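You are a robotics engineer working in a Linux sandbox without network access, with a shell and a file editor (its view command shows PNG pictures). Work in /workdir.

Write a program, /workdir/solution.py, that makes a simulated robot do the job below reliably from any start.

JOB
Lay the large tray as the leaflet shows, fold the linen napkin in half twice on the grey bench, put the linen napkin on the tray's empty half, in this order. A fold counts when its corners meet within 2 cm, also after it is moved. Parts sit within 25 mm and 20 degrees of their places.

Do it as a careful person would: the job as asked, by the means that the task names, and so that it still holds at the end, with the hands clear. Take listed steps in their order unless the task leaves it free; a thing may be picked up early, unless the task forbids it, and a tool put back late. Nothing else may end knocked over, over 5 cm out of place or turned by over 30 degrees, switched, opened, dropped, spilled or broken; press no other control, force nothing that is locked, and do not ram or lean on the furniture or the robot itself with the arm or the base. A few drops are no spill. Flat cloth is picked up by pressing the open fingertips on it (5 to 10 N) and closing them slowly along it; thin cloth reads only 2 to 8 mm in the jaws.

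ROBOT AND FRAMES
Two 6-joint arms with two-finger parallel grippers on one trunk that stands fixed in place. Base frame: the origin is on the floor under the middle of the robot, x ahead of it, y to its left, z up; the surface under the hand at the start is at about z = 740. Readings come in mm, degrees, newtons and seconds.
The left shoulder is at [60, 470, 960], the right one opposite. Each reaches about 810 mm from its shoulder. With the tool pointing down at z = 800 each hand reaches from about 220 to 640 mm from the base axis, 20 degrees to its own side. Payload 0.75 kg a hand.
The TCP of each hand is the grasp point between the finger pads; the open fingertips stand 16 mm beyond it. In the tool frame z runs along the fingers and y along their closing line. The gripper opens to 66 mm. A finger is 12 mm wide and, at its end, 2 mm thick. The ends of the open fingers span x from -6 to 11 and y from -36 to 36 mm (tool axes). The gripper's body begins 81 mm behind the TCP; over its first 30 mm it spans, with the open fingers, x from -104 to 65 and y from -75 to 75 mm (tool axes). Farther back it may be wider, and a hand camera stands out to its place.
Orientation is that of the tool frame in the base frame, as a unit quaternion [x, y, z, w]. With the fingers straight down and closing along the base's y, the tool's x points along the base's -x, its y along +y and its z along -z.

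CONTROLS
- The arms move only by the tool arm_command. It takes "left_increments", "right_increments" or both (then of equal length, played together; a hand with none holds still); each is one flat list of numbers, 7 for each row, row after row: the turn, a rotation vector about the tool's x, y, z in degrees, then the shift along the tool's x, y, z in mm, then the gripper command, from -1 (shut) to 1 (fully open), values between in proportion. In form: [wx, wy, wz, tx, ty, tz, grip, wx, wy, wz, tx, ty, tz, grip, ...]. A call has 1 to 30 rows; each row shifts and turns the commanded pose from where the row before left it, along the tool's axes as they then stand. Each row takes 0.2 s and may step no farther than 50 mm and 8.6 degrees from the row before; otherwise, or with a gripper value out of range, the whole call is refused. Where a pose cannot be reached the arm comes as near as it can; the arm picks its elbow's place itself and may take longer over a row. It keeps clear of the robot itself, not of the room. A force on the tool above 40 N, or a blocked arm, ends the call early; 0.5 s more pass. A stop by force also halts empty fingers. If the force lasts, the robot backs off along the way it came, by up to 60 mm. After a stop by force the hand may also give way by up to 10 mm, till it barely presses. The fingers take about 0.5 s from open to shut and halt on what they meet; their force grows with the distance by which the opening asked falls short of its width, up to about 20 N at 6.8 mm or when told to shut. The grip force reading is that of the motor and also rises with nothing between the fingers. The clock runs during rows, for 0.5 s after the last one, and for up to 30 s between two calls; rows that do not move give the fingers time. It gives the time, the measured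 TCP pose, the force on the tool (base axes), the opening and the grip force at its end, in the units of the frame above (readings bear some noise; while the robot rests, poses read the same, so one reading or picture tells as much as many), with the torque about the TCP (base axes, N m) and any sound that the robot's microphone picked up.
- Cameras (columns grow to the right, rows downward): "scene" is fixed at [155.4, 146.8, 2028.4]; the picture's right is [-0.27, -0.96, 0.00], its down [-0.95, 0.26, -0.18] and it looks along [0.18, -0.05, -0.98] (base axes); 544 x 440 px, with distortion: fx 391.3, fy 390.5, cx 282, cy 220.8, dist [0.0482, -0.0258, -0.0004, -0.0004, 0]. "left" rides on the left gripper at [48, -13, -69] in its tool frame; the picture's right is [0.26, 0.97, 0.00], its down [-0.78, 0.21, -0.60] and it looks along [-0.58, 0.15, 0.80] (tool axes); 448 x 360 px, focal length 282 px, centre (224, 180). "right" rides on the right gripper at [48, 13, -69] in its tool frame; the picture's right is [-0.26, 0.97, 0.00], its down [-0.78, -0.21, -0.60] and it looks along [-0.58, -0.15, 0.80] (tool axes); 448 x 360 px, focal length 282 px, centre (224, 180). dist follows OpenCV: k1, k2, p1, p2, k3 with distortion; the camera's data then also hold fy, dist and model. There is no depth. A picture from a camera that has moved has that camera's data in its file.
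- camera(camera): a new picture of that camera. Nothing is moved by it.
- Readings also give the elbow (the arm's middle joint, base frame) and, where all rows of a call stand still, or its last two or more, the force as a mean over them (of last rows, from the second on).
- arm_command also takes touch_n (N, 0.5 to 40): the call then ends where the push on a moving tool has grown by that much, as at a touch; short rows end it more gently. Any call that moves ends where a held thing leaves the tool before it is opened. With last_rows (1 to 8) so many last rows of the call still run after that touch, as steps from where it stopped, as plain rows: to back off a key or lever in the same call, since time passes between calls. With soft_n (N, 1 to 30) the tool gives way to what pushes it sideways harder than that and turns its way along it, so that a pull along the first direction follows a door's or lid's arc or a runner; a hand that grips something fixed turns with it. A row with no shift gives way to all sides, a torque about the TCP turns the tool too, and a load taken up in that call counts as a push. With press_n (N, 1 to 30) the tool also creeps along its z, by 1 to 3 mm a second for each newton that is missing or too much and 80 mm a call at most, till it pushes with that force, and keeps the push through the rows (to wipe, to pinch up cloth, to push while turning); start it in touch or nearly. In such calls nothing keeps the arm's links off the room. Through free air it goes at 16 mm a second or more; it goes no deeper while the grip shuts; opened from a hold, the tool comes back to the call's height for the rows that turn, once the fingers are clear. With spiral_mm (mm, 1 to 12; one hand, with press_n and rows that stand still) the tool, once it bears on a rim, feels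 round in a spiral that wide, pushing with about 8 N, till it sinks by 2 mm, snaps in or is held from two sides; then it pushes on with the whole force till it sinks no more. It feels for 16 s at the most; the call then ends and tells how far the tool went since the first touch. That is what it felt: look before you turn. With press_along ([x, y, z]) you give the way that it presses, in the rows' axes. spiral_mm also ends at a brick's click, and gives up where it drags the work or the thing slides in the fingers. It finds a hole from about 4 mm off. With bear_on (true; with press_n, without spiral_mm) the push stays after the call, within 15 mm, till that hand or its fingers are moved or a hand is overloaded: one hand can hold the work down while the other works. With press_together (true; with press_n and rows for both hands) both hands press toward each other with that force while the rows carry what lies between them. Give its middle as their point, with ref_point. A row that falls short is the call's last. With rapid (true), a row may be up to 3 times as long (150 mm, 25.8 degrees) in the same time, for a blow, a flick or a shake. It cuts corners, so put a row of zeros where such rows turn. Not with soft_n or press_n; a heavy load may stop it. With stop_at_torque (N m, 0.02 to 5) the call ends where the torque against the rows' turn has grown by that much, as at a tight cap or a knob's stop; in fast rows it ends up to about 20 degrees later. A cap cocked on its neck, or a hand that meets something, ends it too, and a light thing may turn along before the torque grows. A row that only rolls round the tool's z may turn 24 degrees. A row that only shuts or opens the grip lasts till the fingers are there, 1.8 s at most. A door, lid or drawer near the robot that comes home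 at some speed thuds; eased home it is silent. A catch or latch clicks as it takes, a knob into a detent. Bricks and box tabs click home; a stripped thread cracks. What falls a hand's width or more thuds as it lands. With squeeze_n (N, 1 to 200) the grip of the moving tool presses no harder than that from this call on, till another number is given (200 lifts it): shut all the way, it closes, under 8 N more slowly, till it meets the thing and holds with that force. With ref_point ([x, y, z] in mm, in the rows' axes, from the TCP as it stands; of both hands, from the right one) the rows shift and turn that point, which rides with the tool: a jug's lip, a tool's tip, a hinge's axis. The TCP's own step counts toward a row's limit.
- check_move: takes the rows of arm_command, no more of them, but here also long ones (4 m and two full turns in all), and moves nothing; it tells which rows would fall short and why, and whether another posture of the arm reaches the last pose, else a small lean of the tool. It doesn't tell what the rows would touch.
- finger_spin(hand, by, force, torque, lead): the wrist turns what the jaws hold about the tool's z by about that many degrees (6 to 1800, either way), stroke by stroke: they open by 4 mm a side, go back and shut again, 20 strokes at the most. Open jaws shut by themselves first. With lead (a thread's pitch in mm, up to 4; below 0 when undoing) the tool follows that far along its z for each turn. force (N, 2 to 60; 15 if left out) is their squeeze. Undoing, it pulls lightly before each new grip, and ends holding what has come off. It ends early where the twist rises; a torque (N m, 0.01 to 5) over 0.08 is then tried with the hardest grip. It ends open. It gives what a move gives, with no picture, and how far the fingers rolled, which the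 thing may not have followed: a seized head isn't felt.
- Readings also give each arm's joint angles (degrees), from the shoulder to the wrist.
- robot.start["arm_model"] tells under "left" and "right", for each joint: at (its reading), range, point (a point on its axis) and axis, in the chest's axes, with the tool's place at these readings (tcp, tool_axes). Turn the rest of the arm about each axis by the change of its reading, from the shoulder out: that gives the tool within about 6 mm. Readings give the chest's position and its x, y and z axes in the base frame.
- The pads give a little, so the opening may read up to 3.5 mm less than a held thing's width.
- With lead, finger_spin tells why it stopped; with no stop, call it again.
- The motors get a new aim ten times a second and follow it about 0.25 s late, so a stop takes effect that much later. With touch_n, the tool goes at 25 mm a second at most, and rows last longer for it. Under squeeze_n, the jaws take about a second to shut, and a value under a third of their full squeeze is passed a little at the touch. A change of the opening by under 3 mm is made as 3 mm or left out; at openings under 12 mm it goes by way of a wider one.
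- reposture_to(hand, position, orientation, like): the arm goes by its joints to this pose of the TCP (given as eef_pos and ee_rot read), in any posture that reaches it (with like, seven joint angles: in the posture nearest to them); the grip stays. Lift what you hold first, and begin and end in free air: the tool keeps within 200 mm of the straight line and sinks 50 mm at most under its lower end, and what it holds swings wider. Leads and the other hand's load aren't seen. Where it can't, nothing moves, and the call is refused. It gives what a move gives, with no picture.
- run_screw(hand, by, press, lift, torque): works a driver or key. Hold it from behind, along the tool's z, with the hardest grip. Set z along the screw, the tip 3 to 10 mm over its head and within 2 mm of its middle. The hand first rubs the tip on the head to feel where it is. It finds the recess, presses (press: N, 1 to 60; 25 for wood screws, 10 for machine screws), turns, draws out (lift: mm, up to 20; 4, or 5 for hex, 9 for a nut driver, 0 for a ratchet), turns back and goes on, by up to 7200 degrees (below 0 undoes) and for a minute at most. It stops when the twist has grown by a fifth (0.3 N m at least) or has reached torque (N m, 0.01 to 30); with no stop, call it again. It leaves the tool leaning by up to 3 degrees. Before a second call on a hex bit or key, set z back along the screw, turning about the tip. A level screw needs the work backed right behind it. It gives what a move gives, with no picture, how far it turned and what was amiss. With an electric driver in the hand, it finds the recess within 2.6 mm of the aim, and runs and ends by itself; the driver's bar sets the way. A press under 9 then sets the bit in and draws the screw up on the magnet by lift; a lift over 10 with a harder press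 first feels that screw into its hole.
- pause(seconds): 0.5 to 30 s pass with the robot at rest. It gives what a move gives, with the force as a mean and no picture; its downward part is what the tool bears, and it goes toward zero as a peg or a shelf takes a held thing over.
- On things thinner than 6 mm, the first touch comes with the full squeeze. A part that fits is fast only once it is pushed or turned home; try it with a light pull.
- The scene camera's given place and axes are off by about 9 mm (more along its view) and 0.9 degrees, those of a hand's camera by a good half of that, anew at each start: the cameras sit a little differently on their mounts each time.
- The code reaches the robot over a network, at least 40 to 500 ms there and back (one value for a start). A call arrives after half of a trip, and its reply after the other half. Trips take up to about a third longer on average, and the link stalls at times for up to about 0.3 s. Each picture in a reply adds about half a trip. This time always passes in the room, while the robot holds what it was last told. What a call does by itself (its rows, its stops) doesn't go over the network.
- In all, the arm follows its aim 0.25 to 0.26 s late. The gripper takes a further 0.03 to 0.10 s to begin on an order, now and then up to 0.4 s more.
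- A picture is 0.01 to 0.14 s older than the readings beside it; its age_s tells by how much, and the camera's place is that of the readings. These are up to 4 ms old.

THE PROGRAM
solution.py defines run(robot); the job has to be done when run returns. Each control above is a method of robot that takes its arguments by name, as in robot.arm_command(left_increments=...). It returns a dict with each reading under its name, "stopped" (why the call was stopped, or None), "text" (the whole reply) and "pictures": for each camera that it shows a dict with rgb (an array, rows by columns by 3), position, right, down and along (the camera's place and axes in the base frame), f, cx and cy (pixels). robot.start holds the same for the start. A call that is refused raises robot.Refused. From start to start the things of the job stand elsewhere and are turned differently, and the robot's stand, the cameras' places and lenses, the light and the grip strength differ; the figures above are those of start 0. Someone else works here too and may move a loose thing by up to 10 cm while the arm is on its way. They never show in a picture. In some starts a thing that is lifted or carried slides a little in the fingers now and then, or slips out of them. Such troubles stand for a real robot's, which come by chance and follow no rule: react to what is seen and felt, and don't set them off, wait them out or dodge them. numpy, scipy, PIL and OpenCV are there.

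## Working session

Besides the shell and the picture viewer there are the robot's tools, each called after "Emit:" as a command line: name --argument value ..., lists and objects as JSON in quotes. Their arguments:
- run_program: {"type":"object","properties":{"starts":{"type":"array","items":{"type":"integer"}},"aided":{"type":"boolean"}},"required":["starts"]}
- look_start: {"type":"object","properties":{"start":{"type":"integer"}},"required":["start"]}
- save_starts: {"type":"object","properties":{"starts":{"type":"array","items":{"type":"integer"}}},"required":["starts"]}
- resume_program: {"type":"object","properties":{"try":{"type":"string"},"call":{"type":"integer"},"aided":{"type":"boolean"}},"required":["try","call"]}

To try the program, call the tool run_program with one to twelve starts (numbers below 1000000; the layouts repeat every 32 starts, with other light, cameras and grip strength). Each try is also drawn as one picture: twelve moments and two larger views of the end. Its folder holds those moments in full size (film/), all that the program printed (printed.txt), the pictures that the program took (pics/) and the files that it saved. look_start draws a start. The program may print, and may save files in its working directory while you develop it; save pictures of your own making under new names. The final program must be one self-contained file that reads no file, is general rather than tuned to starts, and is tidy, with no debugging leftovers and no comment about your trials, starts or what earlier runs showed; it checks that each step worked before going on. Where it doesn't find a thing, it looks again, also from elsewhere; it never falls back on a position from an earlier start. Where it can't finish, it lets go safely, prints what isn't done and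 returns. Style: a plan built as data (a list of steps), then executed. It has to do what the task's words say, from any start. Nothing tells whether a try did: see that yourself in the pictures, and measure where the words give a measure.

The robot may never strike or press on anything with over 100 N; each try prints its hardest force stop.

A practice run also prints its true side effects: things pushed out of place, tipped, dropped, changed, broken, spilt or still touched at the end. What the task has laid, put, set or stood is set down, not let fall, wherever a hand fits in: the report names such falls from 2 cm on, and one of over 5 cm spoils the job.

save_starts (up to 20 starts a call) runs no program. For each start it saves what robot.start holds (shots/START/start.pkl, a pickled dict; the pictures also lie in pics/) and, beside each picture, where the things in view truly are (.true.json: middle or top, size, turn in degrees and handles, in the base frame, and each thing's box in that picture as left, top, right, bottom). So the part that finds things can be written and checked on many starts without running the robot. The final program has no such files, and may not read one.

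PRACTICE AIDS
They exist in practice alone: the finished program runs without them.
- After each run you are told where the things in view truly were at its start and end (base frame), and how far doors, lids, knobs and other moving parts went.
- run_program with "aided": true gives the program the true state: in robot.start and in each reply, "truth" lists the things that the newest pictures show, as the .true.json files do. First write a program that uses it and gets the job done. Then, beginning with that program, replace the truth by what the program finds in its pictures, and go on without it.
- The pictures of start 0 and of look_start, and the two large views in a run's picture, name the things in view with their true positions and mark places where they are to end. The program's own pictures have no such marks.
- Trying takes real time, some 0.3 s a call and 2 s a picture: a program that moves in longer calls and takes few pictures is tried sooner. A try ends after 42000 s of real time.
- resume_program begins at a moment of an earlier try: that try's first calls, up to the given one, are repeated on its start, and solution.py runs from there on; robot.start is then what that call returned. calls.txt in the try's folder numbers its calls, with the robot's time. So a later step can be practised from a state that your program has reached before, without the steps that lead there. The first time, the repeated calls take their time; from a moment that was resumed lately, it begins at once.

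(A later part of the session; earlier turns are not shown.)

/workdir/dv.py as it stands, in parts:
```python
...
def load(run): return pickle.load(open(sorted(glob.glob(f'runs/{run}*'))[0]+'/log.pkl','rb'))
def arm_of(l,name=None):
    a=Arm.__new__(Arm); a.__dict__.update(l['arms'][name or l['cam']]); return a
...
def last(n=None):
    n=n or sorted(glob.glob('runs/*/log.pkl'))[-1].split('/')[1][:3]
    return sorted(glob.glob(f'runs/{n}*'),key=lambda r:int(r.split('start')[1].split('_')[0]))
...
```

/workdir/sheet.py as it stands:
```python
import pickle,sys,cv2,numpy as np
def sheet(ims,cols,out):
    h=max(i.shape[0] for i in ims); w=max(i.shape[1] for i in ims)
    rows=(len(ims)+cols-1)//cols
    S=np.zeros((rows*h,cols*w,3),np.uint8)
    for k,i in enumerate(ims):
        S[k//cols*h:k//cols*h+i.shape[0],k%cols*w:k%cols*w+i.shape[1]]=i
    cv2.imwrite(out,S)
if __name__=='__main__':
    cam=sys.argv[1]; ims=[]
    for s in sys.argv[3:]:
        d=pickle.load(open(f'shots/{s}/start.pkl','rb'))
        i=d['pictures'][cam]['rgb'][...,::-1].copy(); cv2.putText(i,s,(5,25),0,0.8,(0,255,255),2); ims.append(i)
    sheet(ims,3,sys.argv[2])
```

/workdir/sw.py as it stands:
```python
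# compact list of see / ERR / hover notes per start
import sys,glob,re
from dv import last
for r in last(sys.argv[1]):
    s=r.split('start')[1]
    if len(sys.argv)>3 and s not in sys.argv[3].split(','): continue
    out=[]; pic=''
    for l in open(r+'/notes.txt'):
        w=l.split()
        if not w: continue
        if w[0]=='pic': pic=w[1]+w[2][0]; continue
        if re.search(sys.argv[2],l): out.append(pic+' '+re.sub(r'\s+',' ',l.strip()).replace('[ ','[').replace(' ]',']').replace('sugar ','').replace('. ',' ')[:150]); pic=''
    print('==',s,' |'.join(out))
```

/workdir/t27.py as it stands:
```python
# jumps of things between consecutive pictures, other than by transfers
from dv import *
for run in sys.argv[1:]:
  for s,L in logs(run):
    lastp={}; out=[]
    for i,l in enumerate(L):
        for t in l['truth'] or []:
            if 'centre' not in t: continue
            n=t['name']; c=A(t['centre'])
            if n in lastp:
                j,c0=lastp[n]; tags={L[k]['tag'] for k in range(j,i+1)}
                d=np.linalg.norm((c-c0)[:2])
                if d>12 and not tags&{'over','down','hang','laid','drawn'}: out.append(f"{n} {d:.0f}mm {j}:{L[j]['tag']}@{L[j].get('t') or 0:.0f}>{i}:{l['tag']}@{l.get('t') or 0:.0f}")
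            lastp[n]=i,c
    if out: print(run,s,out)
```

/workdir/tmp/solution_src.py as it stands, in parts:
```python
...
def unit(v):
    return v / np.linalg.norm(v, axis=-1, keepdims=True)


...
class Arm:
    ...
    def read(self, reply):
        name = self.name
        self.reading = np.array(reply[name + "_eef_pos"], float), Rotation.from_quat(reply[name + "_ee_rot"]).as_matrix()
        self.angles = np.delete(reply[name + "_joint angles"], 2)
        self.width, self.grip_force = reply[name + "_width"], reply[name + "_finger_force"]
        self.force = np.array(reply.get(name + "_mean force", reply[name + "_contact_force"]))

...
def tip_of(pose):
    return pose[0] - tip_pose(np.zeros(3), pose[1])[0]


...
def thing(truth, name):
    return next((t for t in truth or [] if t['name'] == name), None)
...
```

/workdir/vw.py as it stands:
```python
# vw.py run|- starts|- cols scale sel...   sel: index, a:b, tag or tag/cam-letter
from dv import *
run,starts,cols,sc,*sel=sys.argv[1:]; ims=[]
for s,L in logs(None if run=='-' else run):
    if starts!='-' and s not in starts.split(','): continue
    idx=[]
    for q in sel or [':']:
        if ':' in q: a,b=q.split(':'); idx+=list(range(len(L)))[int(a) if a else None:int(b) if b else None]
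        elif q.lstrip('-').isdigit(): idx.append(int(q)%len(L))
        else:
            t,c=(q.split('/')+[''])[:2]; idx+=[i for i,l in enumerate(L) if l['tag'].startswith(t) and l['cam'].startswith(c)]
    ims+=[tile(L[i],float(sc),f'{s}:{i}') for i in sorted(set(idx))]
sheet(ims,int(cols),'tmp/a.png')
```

View /workdir/tmp/a.png

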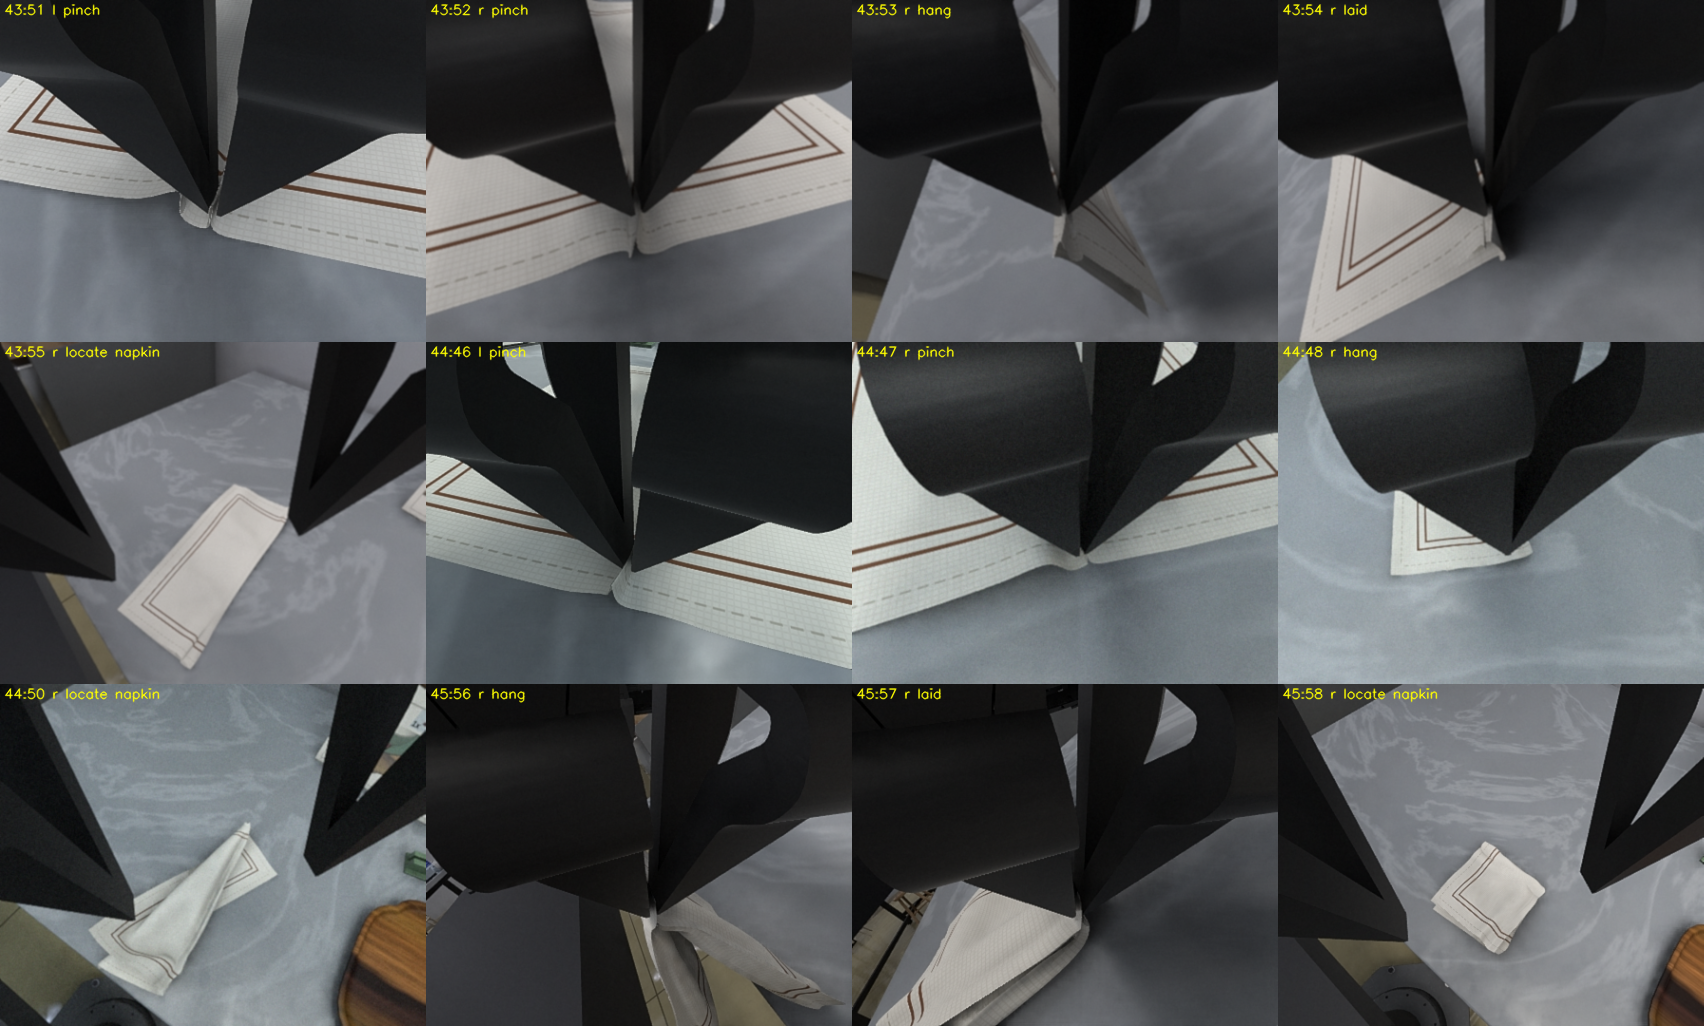

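```bash
cd /workdir && cat > t28.py <<'E'
# hand gap and force along the line through the fold calls
from dv import *
run,s=sys.argv[1:3]; t0,t1=map(float,sys.argv[3:5])
for c in pickle.load(open(f'runs/{run}_start{s}/calls.pkl','rb')):
    t=c['reply']['time_s']
    if t0<=t<=t1 and len(c['moved'])==2:
        l,r=(arm_of(c,n) for n in ('left','right')); tl,tr=tip_of(l.pose),tip_of(r.pose); u=unit(tl-tr)
        print(t,tl,tr,'gap %.1f'%np.linalg.norm(tl-tr),'F %.1f %.1f'%(l.force@u,r.force@u),l.width,r.width,l.grip_force,r.grip_force,(c['reply']['stopped'] or '')[:30])
E
python3 t28.py 031 44 318 335; echo; python3 - <<'E'
from dv import *
import re
def nums(s): return [float(x) for x in re.findall(r'-?\d+\.?\d*',s)]
for run in ('029','030','031'):
  for r in last(run):
    s=r.split('start')[1]; L=pickle.load(open(r+'/log.pkl','rb')); C=pickle.load(open(r+'/calls.pkl','rb'))
    N=open(r+'/notes.txt').read().split('\n'); tops=[nums(l.split(']]')[1])[0]-740 for l in N if l.startswith('  napkin pinch')]
    # gaps: at the closing call and the following calls
    out=[]
    for k,c in enumerate(C):
        if len(c['moved'])==2 and all(a['grip']==-1 for a in c['arms'].values()):
            l,r_=(arm_of(c,n) for n in ('left','right')); out.append(round(np.linalg.norm(tip_of(l.pose)-tip_of(r_.pose))))
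    print(run,s,'ridge',tops,'gaps',out)
E
```

```text
320.9 [474.3  42.8 740.5] [ 519.1 -200.5  739.8] gap 247.3 F 8.0 -2.0 1.6 1.6 29.9 27.6 
323.8 [469.7  46.1 755.6] [ 515.7 -202.1  757.3] gap 252.4 F -2.1 2.3 1.6 1.6 30.5 26.8 
327.0 [452.3  52.8 870.3] [ 528.6 -185.8  869.6] gap 250.6 F 9.9 1.0 1.6 0.0 29.7 16.6 stopped in row 10 (right hand)
333.0 [284.5 -86.7 751.7] [ 522.2 -153.2  752.9] gap 246.8 F 8.8 -7.3 1.6 0.0 30.0 16.6 

029 0 ridge [12.0, 18.0, 50.0] gaps [247, 253, 245, 252, 96, 89, 97, 97]
029 1 ridge [9.0, 24.0, 18.0] gaps [248, 253, 247, 249, 93, 98, 97, 95]
029 2 ridge [12.0, 23.0, 20.0] gaps [248, 251, 243, 251, 92, 97, 95, 95]
029 3 ridge [12.0, 25.0, 21.0] gaps [248, 248, 246, 252, 94, 99, 99, 96]
029 4 ridge [] gaps []
029 5 ridge [] gaps []
029 6 ridge [12.0, 23.0, 18.0] gaps [245, 248, 248, 244, 92, 97, 95, 92]
029 7 ridge [] gaps []
029 8 ridge [] gaps []
029 9 ridge [] gaps []
029 10 ridge [12.0, 22.0, 31.0] gaps [247, 249, 244, 249, 98, 102, 103, 102]
029 11 ridge [] gaps []
030 12 ridge [13.0, 24.0, 39.0] gaps [248, 251, 249, 249, 94, 98, 97, 96]
030 13 ridge [15.0, 23.0, 21.0] gaps [246, 247, 246, 245, 95, 98, 98, 97]
030 14 ridge [12.0, 23.0, 41.0] gaps [247, 250, 248, 247, 94, 99, 99, 97]
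030 15 ridge [13.0, 24.0, 31.0] gaps [246, 249, 247, 249, 93, 98, 97, 95]
030 32 ridge [12.0, 23.0, 24.0] gaps [248, 250, 247, 249, 94, 97, 98, 96]
030 33 ridge [18.0, 25.0, 33.0] gaps [246, 249, 247, 247, 94, 101, 100, 97]
030 34 ridge [16.0, 23.0, 31.0] gaps [245, 248, 245, 246, 93, 99, 99, 97]
030 35 ridge [12.0, 21.0] gaps [248, 252, 246, 250, 95, 98, 98, 96]
030 36 ridge [15.0, 24.0, 30.0] gaps [244, 247, 245, 243, 96, 101, 101, 96]
030 37 ridge [15.0, 23.0, 26.0] gaps [246, 248, 246, 248, 96, 99, 100, 99]
030 38 ridge [] gaps []
030 39 ridge [] gaps []
031 40 ridge [12.0, 23.0, 21.0] gaps [248, 250, 248, 247, 93, 98, 96, 97]
031 41 ridge [16.0, 15.0, 34.0] gaps [245, 248, 246, 245, 93, 99, 96, 96]
031 42 ridge [13.0, 21.0, 18.0] gaps [248, 252, 243, 250, 95, 101, 101, 99]
031 43 ridge [13.0, 23.0, 33.0] gaps [247, 250, 245, 252, 83, 87, 87, 86]
031 44 ridge [11.0] gaps [247, 252, 251, 247]
031 45 ridge [16.0, 27.0, 27.0] gaps [248, 252, 249, 249, 91, 95, 94, 93]
031 46 ridge [12.0, 17.0, 31.0] gaps [247, 251, 246, 247, 95, 101, 101, 99]
031 47 ridge [] gaps []
031 65 ridge [14.0, 21.0, 17.0] gaps [245, 247, 245, 250, 94, 98, 98, 95]
031 67 ridge [12.0, 20.0, 40.0] gaps [249, 251, 248, 250, 97, 102, 102, 99]
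031 70 ridge [19.0, 15.0, 19.0] gaps [247, 249, 248, 246, 98, 101, 101, 100]
031 71 ridge [12.0, 24.0, 30.0] gaps [249, 251, 246, 248, 92, 96, 96, 95]
```

```bash
cd /workdir && python3 t27.py 031 | grep -o "^031 [0-9]*\|green [a-z]* [0-9]*mm [0-9]*:[a-z ]*\|sugar [a-z]* [0-9]*mm [0-9]*:[a-z ]*" | tr '\n' ' '; echo; grep -H "^STOP" runs/02[5-9]_*/notes.txt runs/03*/notes.txt | sed 's/runs\///; s/\/notes.txt//; s/the commanded pose is now the measured one//; s/stopped in row/row/' | cut -c1-210; python3 sw.py 031 "^plan [sc]|TROUBLE|^hover" 47,41,44 | cut -c1-1500
```

```text
031 47 green cup 75mm 31:locate cup 031 65 green cup 87mm 32:hover cup 
029_start0:STOP 392.1 row 5 (left hand): the held thing left the tool;  [('left', [356.0, 180.0, 761.0], [-0.0, 0.0, 20.0]), ('right', [390.0, 79.0, 759.0], [1.0, 2.0, 17.0])]
030_start12:STOP 101.8 row 6 (right hand): the held thing left the tool;  [('right', [366.0, -7.0, 804.0], [0.0, 1.0, 1.0])]
030_start15:STOP 514.6 row 5 (right hand): the held thing left the tool;  [('right', [344.0, 19.0, 758.0], [-6.0, -9.0, 9.0])]
030_start33:STOP 425.7 row 4 (right hand): the held thing left the tool;  [('right', [396.0, -95.0, 759.0], [-2.0, -4.0, 9.0])]
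030_start34:STOP 439.2 row 6 (right hand): the held thing left the tool;  [('right', [371.0, -26.0, 759.0], [-1.0, -1.0, 11.0])]
030_start36:STOP 435.9 row 5 (right hand): the held thing left the tool;  [('right', [376.0, -92.0, 759.0], [-2.0, -4.0, 10.0])]
030_start37:STOP 431.9 row 5 (right hand): the held thing left the tool;  [('right', [337.0, -63.0, 760.0], [-4.0, -7.0, 15.0])]
031_start44:STOP 327.0 row 10 (right hand): the held thing left the tool;  [('left', [452.0, 50.0, 889.0], [-7.0, 8.0, -2.0]), ('right', [528.0, -189.0, 887.0], [2.0, 2.0, 1.0])]
== 41 17l plan saucer left [410 20 740.] 0.0 ease 10.79 tool [-0.38, -0.66, -0.64] [-0.38, -0.66, -0.64] |18l hover saucer 0.17 [-0.6 -3.1 0.] |22r plan saucer right [484.8 -402.8 748.] 0 ease 8.17 tool [0.0, 0.67, -0.74] [0.0, 0.67, -0.74] |23r hover saucer 0.47 [-1.2 1.2 0.] |29l plan cup left [410 20 740.] -74.0 ease 11.43 tool [0.2, -0.11, -0.97] [0.2, -0.11, -0.97] |30l hover cup 0.46 [0 0.4 0.] |38r plan cup right [482.9 -399 752.] 179.62 ease 9.52 tool [0.2, 0.1, -0.97] [0.06, -0.22, -0.97] |39r hover cup 0.39 [0.4 -0.8 0.] |44r hover saucer 0.61 [0.6 -0.6 0.] |45r plan sachet right [365.9 -396.8 748.] 269.25 ease 3.64 tool [0.55, 0.15, -0.82] [0.01, 0.57, -0.82] |46r hover sachet 0.71 [0 0.4 0.] |51r hover saucer 0.62 [0.6 -0.6 0.] | hover cup 0.48 [0 -0.8 0.]
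== 44 17l plan saucer right [483.3 -551 748.] 0 ease 10.57 tool [0.0, 0.77, -0.64] [0.0, 0.77, -0.64] |18r hover saucer 0.3 [4.4 3.8 0.] |24l plan cup left [390 120 740.] -82.0 ease 25.53 tool [0.22, -0.03, -0.97] [0.22, -0.03, -0.97] |25l hover cup 0.35 [0.4 1.1 0.] |29r plan cup right [484 -541.6 752.] 180.38 ease 8.45 tool [-0.01, 0.38, -0.93] [0.37, -0.03, -0.93] |30r hover cup 0.43 [-1.5 1.5 0.] |35r hover saucer 0.59 [2.5 0 0.] |36r plan sachet right [364.4 -548.9 748.] 270.38 ease 4.36 tool [0.56, 0.1, -0.82] [-0.0, 0.57, -0.82] |37r hover sachet 0.71 [0 -0.4 0.] |42r hover saucer 0.55 [3.1 0 0.] | hover cup 0.81 [0.4 0.8 0.] |59l TROUBLE fold the napkin in half the napkin is nowhere to be seen
== 47 17l plan saucer left [410 20 740.] 0.0 ease 10.79 tool [-0.2, -0.74, -0.64] [-0.2, -0.74, -0.64] |18l hover saucer 0.18 [16.9 36.9 0.] |19l plan saucer left [410 20 740.] 0.0 ease 10.79 tool [-0.0, -0.77, -0.64] [-0.0, -0.77, -0.64] |20l hover saucer 0.17 [-2.5 -1.2 0.] |24r plan saucer right [479.8 -400.5 748.] 0 ease 8.17 tool [0.0, 0.67, -0.74] [0.0, 0.67, -0.74] |25r hover saucer 0.37 [-3.8 1.9 0.] |31l plan cup left [410 20 740.] 88.0 ease 11.34 tool [0.53, -0.31, -0.79] [0.53, -0.31, -0.79] |32l hover cup 0.49 [4.5 -76.5 0.] |33l TROUBLE set the cup on the saucer no hand can take the cup from where it is
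```

```bash
cd /workdir && python3 vw.py 031 - 4 0.95 "close up"
```

```text
(no output)
```

View /workdir/tmp/a.png

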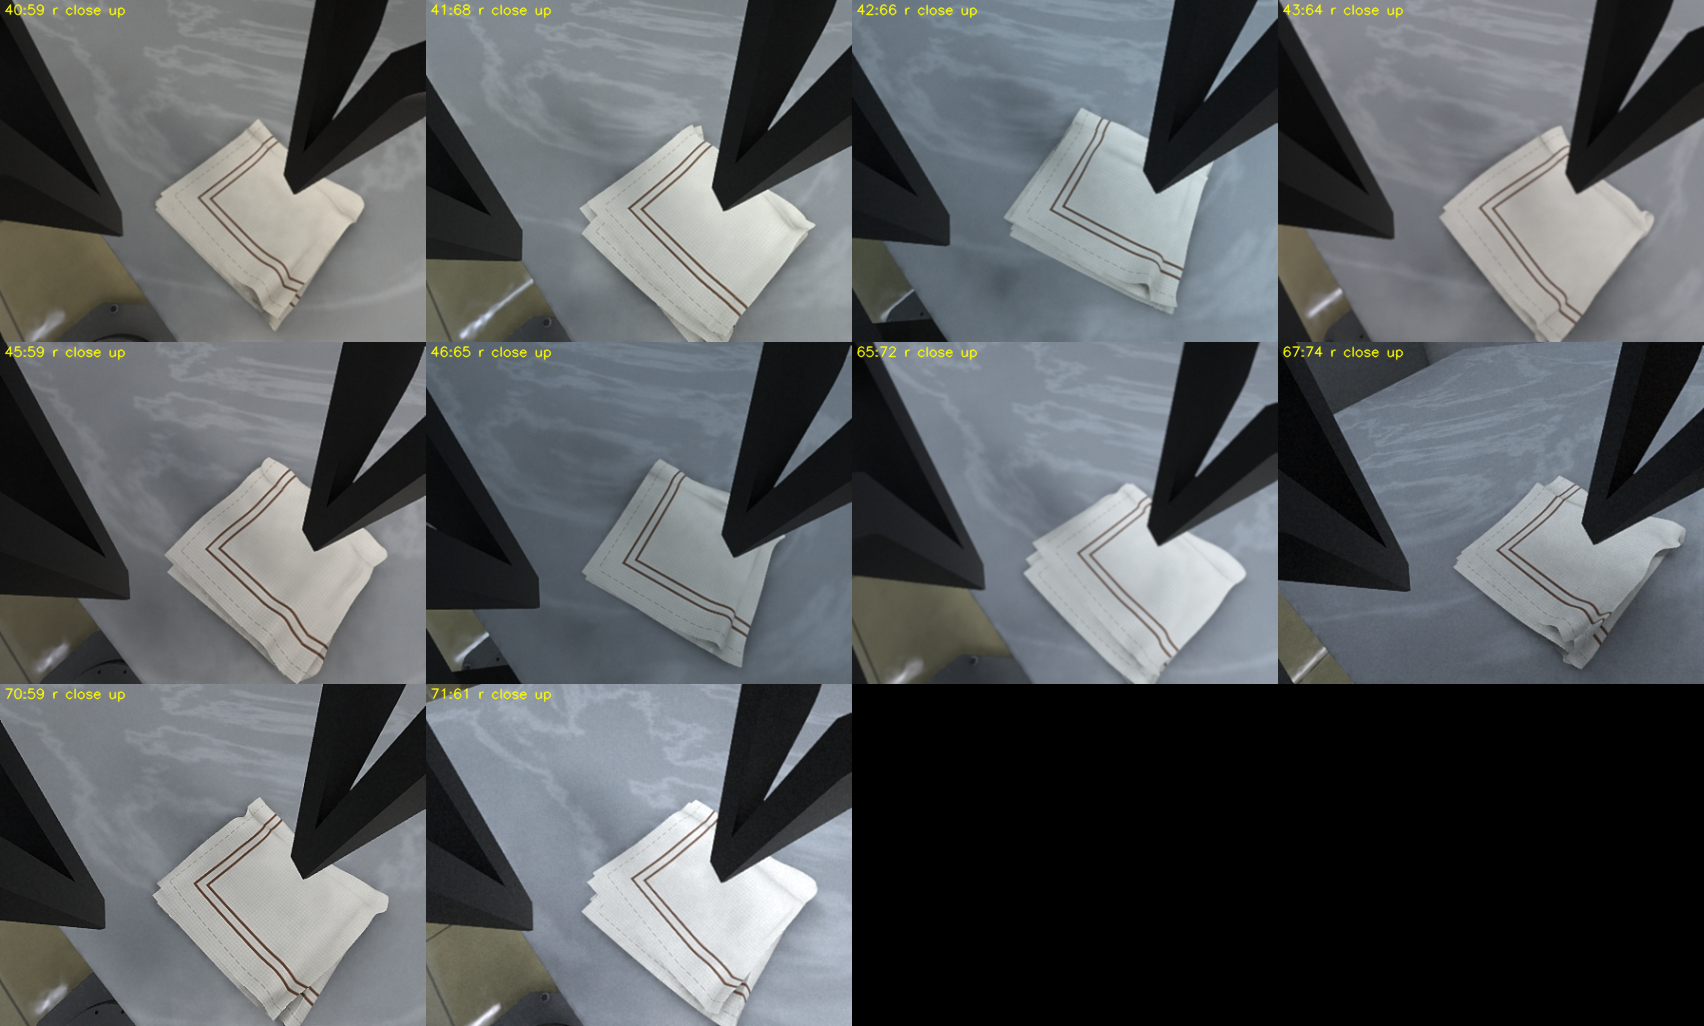

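```bash
cd /workdir
cat > cd.py <<'E'
# corners in the hang: forward offset and height for each corner, bottom half first
from dv import *
import re
def own(l):
    t=thing(l['truth'],'linen napkin'); return None if not t else A(t['own_corners'])
def nums(s): return [float(x) for x in re.findall(r'-?\d+\.?\d*',s)]
for f in (0,1):
 for run in sys.argv[1:]:
  for r in last(run):
    s=r.split('start')[1]
    L=pickle.load(open(r+'/log.pkl','rb')); N=open(r+'/notes.txt').read().split('\n')
    hang=[i for i,l in enumerate(L) if l['tag']=='hang']; pos={int(l.split()[1]):k for k,l in enumerate(N) if l.startswith('pic ')}
    if len(hang)<=f: continue
    i=hang[f]; c=own(L[i])
    if c is None: continue
    plan=nums([l for l in N[:pos[i]] if l.startswith('plan fold')][-1]); end=A(plan[4:7])
    tl,tr=(tip_of(arm_of(L[i],n).pose) for n in ('left','right')); m=(tl+tr)/2; u=unit(tl-tr); n=np.cross(Z,u); n*=np.sign(n@(end-m))
    fw,lat,z=(c-m)@n,(c-m)@u,c[:,2]-740
    print(f'F{f+1}',run,s,'grip z %.0f %.0f'%(tl[2]-740,tr[2]-740),'lean',plan[9],plan[12],' '.join(f'({fw[k]:.0f},{lat[k]:.0f},z{z[k]:.0f})' for k in np.argsort(-fw-(1000*np.sign(lat) if f==0 else 0))))
E
python3 cd.py 030 031
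```

```text
F1 030 12 grip z 132 130 lean -30.0 -30.0 (1,143,z21) (-14,141,z23) (14,-137,z16) (-10,-136,z22)
F1 030 13 grip z 133 129 lean -30.0 -30.0 (-1,140,z15) (-5,141,z19) (4,-140,z12) (-2,-138,z15)
F1 030 14 grip z 123 121 lean 30.0 30.0 (18,142,z15) (2,148,z14) (13,-135,z10) (-9,-132,z7)
F1 030 15 grip z 126 130 lean 30.0 30.0 (18,142,z12) (2,145,z16) (-1,-136,z11) (-9,-134,z18)
F1 030 32 grip z 126 126 lean 30.0 30.0 (12,140,z8) (11,141,z13) (3,-140,z6) (-6,-137,z10)
F1 030 33 grip z 133 131 lean -30.0 -30.0 (-1,139,z17) (-14,139,z19) (6,-140,z14) (5,-139,z13)
F1 030 34 grip z 125 132 lean 30.0 30.0 (-1,143,z14) (-1,140,z7) (0,-140,z15) (-9,-135,z21)
F1 030 35 grip z 124 136 lean 30.0 30.0 (13,145,z16) (12,138,z12) (-9,-141,z24) (-9,-132,z14)
F1 030 36 grip z 134 128 lean -30.0 -30.0 (-6,139,z21) (-8,137,z23) (15,-140,z11) (6,-140,z18)
F1 030 37 grip z 126 128 lean 30.0 30.0 (2,138,z11) (1,140,z19) (1,-142,z10) (-18,-137,z16)
F1 031 40 grip z 134 129 lean -30.0 -30.0 (-5,143,z19) (-6,142,z23) (0,-137,z14) (-9,-137,z20)
F1 031 41 grip z 123 128 lean 30.0 30.0 (1,133,z5) (1,135,z6) (-5,-144,z16) (-5,-146,z13)
F1 031 42 grip z 125 126 lean 30.0 30.0 (14,138,z10) (12,141,z18) (-10,-137,z21) (-10,-140,z13)
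F1 031 43 grip z 127 132 lean 30.0 30.0 (10,142,z22) (0,144,z19) (-1,-136,z21) (-13,-135,z24)
F1 031 44 grip z 130 130 lean -30.0 -30.0 (55,186,z52) (-55,163,z43) (69,-83,z4) (-9,-88,z0)
F1 031 45 grip z 133 129 lean -30.0 -30.0 (-3,142,z16) (-19,138,z23) (2,-137,z11) (1,-136,z18)
F1 031 46 grip z 127 123 lean 30.0 30.0 (12,140,z13) (12,145,z20) (10,-139,z12) (-12,-133,z14)
F1 031 65 grip z 126 122 lean 30.0 30.0 (2,144,z12) (-22,139,z15) (28,-132,z0) (16,-137,z17)
F1 031 67 grip z 120 136 lean 30.0 30.0 (7,138,z10) (5,141,z14) (-1,-141,z26) (-16,-135,z28)
F1 031 70 grip z 137 131 lean -30.0 -30.0 (13,141,z25) (-7,142,z25) (2,-137,z13) (1,-138,z14)
F1 031 71 grip z 134 129 lean -30.0 -30.0 (-20,133,z18) (-20,134,z20) (4,-146,z11) (4,-144,z18)
F2 030 12 grip z 121 120 lean 30.0 30.0 (6,58,z14) (-3,64,z22) (-12,51,z15) (-13,47,z12)
F2 030 13 grip z 121 122 lean 30.0 30.0 (11,65,z25) (-9,57,z15) (-15,63,z26) (-17,61,z20)
F2 030 14 grip z 121 128 lean 30.0 30.0 (2,56,z10) (-4,45,z16) (-15,49,z18) (-23,48,z18)
F2 030 15 grip z 120 121 lean 30.0 30.0 (27,65,z20) (15,62,z22) (-6,60,z12) (-20,64,z25)
F2 030 32 grip z 119 127 lean 30.0 30.0 (13,64,z23) (5,62,z24) (1,59,z14) (-9,63,z20)
F2 030 33 grip z 121 122 lean 30.0 30.0 (22,65,z19) (6,59,z18) (-19,52,z12) (-20,56,z17)
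F2 030 34 grip z 120 121 lean 30.0 30.0 (13,72,z23) (12,67,z30) (-9,59,z20) (-10,57,z10)
F2 030 35 grip z 122 120 lean 30.0 30.0 (30,58,z29) (11,56,z26) (-9,52,z14) (-14,61,z22)
F2 030 36 grip z 123 119 lean 30.0 30.0 (15,56,z18) (7,59,z23) (-11,45,z17) (-15,41,z11)
F2 030 37 grip z 121 127 lean 30.0 30.0 (9,69,z24) (8,68,z26) (-9,59,z10) (-17,60,z19)
F2 031 40 grip z 123 121 lean 30.0 30.0 (-3,55,z9) (-7,59,z15) (-15,56,z16) (-20,59,z24)
F2 031 41 grip z 121 124 lean 30.0 30.0 (14,50,z0) (14,66,z4) (-41,59,z25) (-41,60,z24)
F2 031 42 grip z 120 126 lean 30.0 30.0 (10,59,z7) (-13,56,z13) (-19,62,z19) (-19,60,z21)
F2 031 43 grip z 120 123 lean 30.0 30.0 (14,65,z16) (-9,26,z32) (-22,68,z12) (-28,73,z21)
F2 031 45 grip z 123 120 lean 30.0 30.0 (20,59,z10) (4,56,z5) (-16,63,z17) (-18,64,z22)
F2 031 46 grip z 119 126 lean 30.0 30.0 (15,61,z8) (14,57,z13) (-19,66,z18) (-22,67,z20)
F2 031 65 grip z 122 125 lean 30.0 30.0 (18,61,z12) (8,52,z5) (5,60,z24) (-17,57,z30)
F2 031 67 grip z 121 119 lean 30.0 30.0 (10,68,z13) (7,65,z13) (-11,55,z9) (-18,65,z27)
F2 031 70 grip z 122 123 lean 30.0 30.0 (1,59,z16) (-4,55,z15) (-6,60,z17) (-13,65,z27)
F2 031 71 grip z 126 123 lean 30.0 30.0 (13,55,z9) (10,59,z4) (-26,67,z30) (-30,70,z40)
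```

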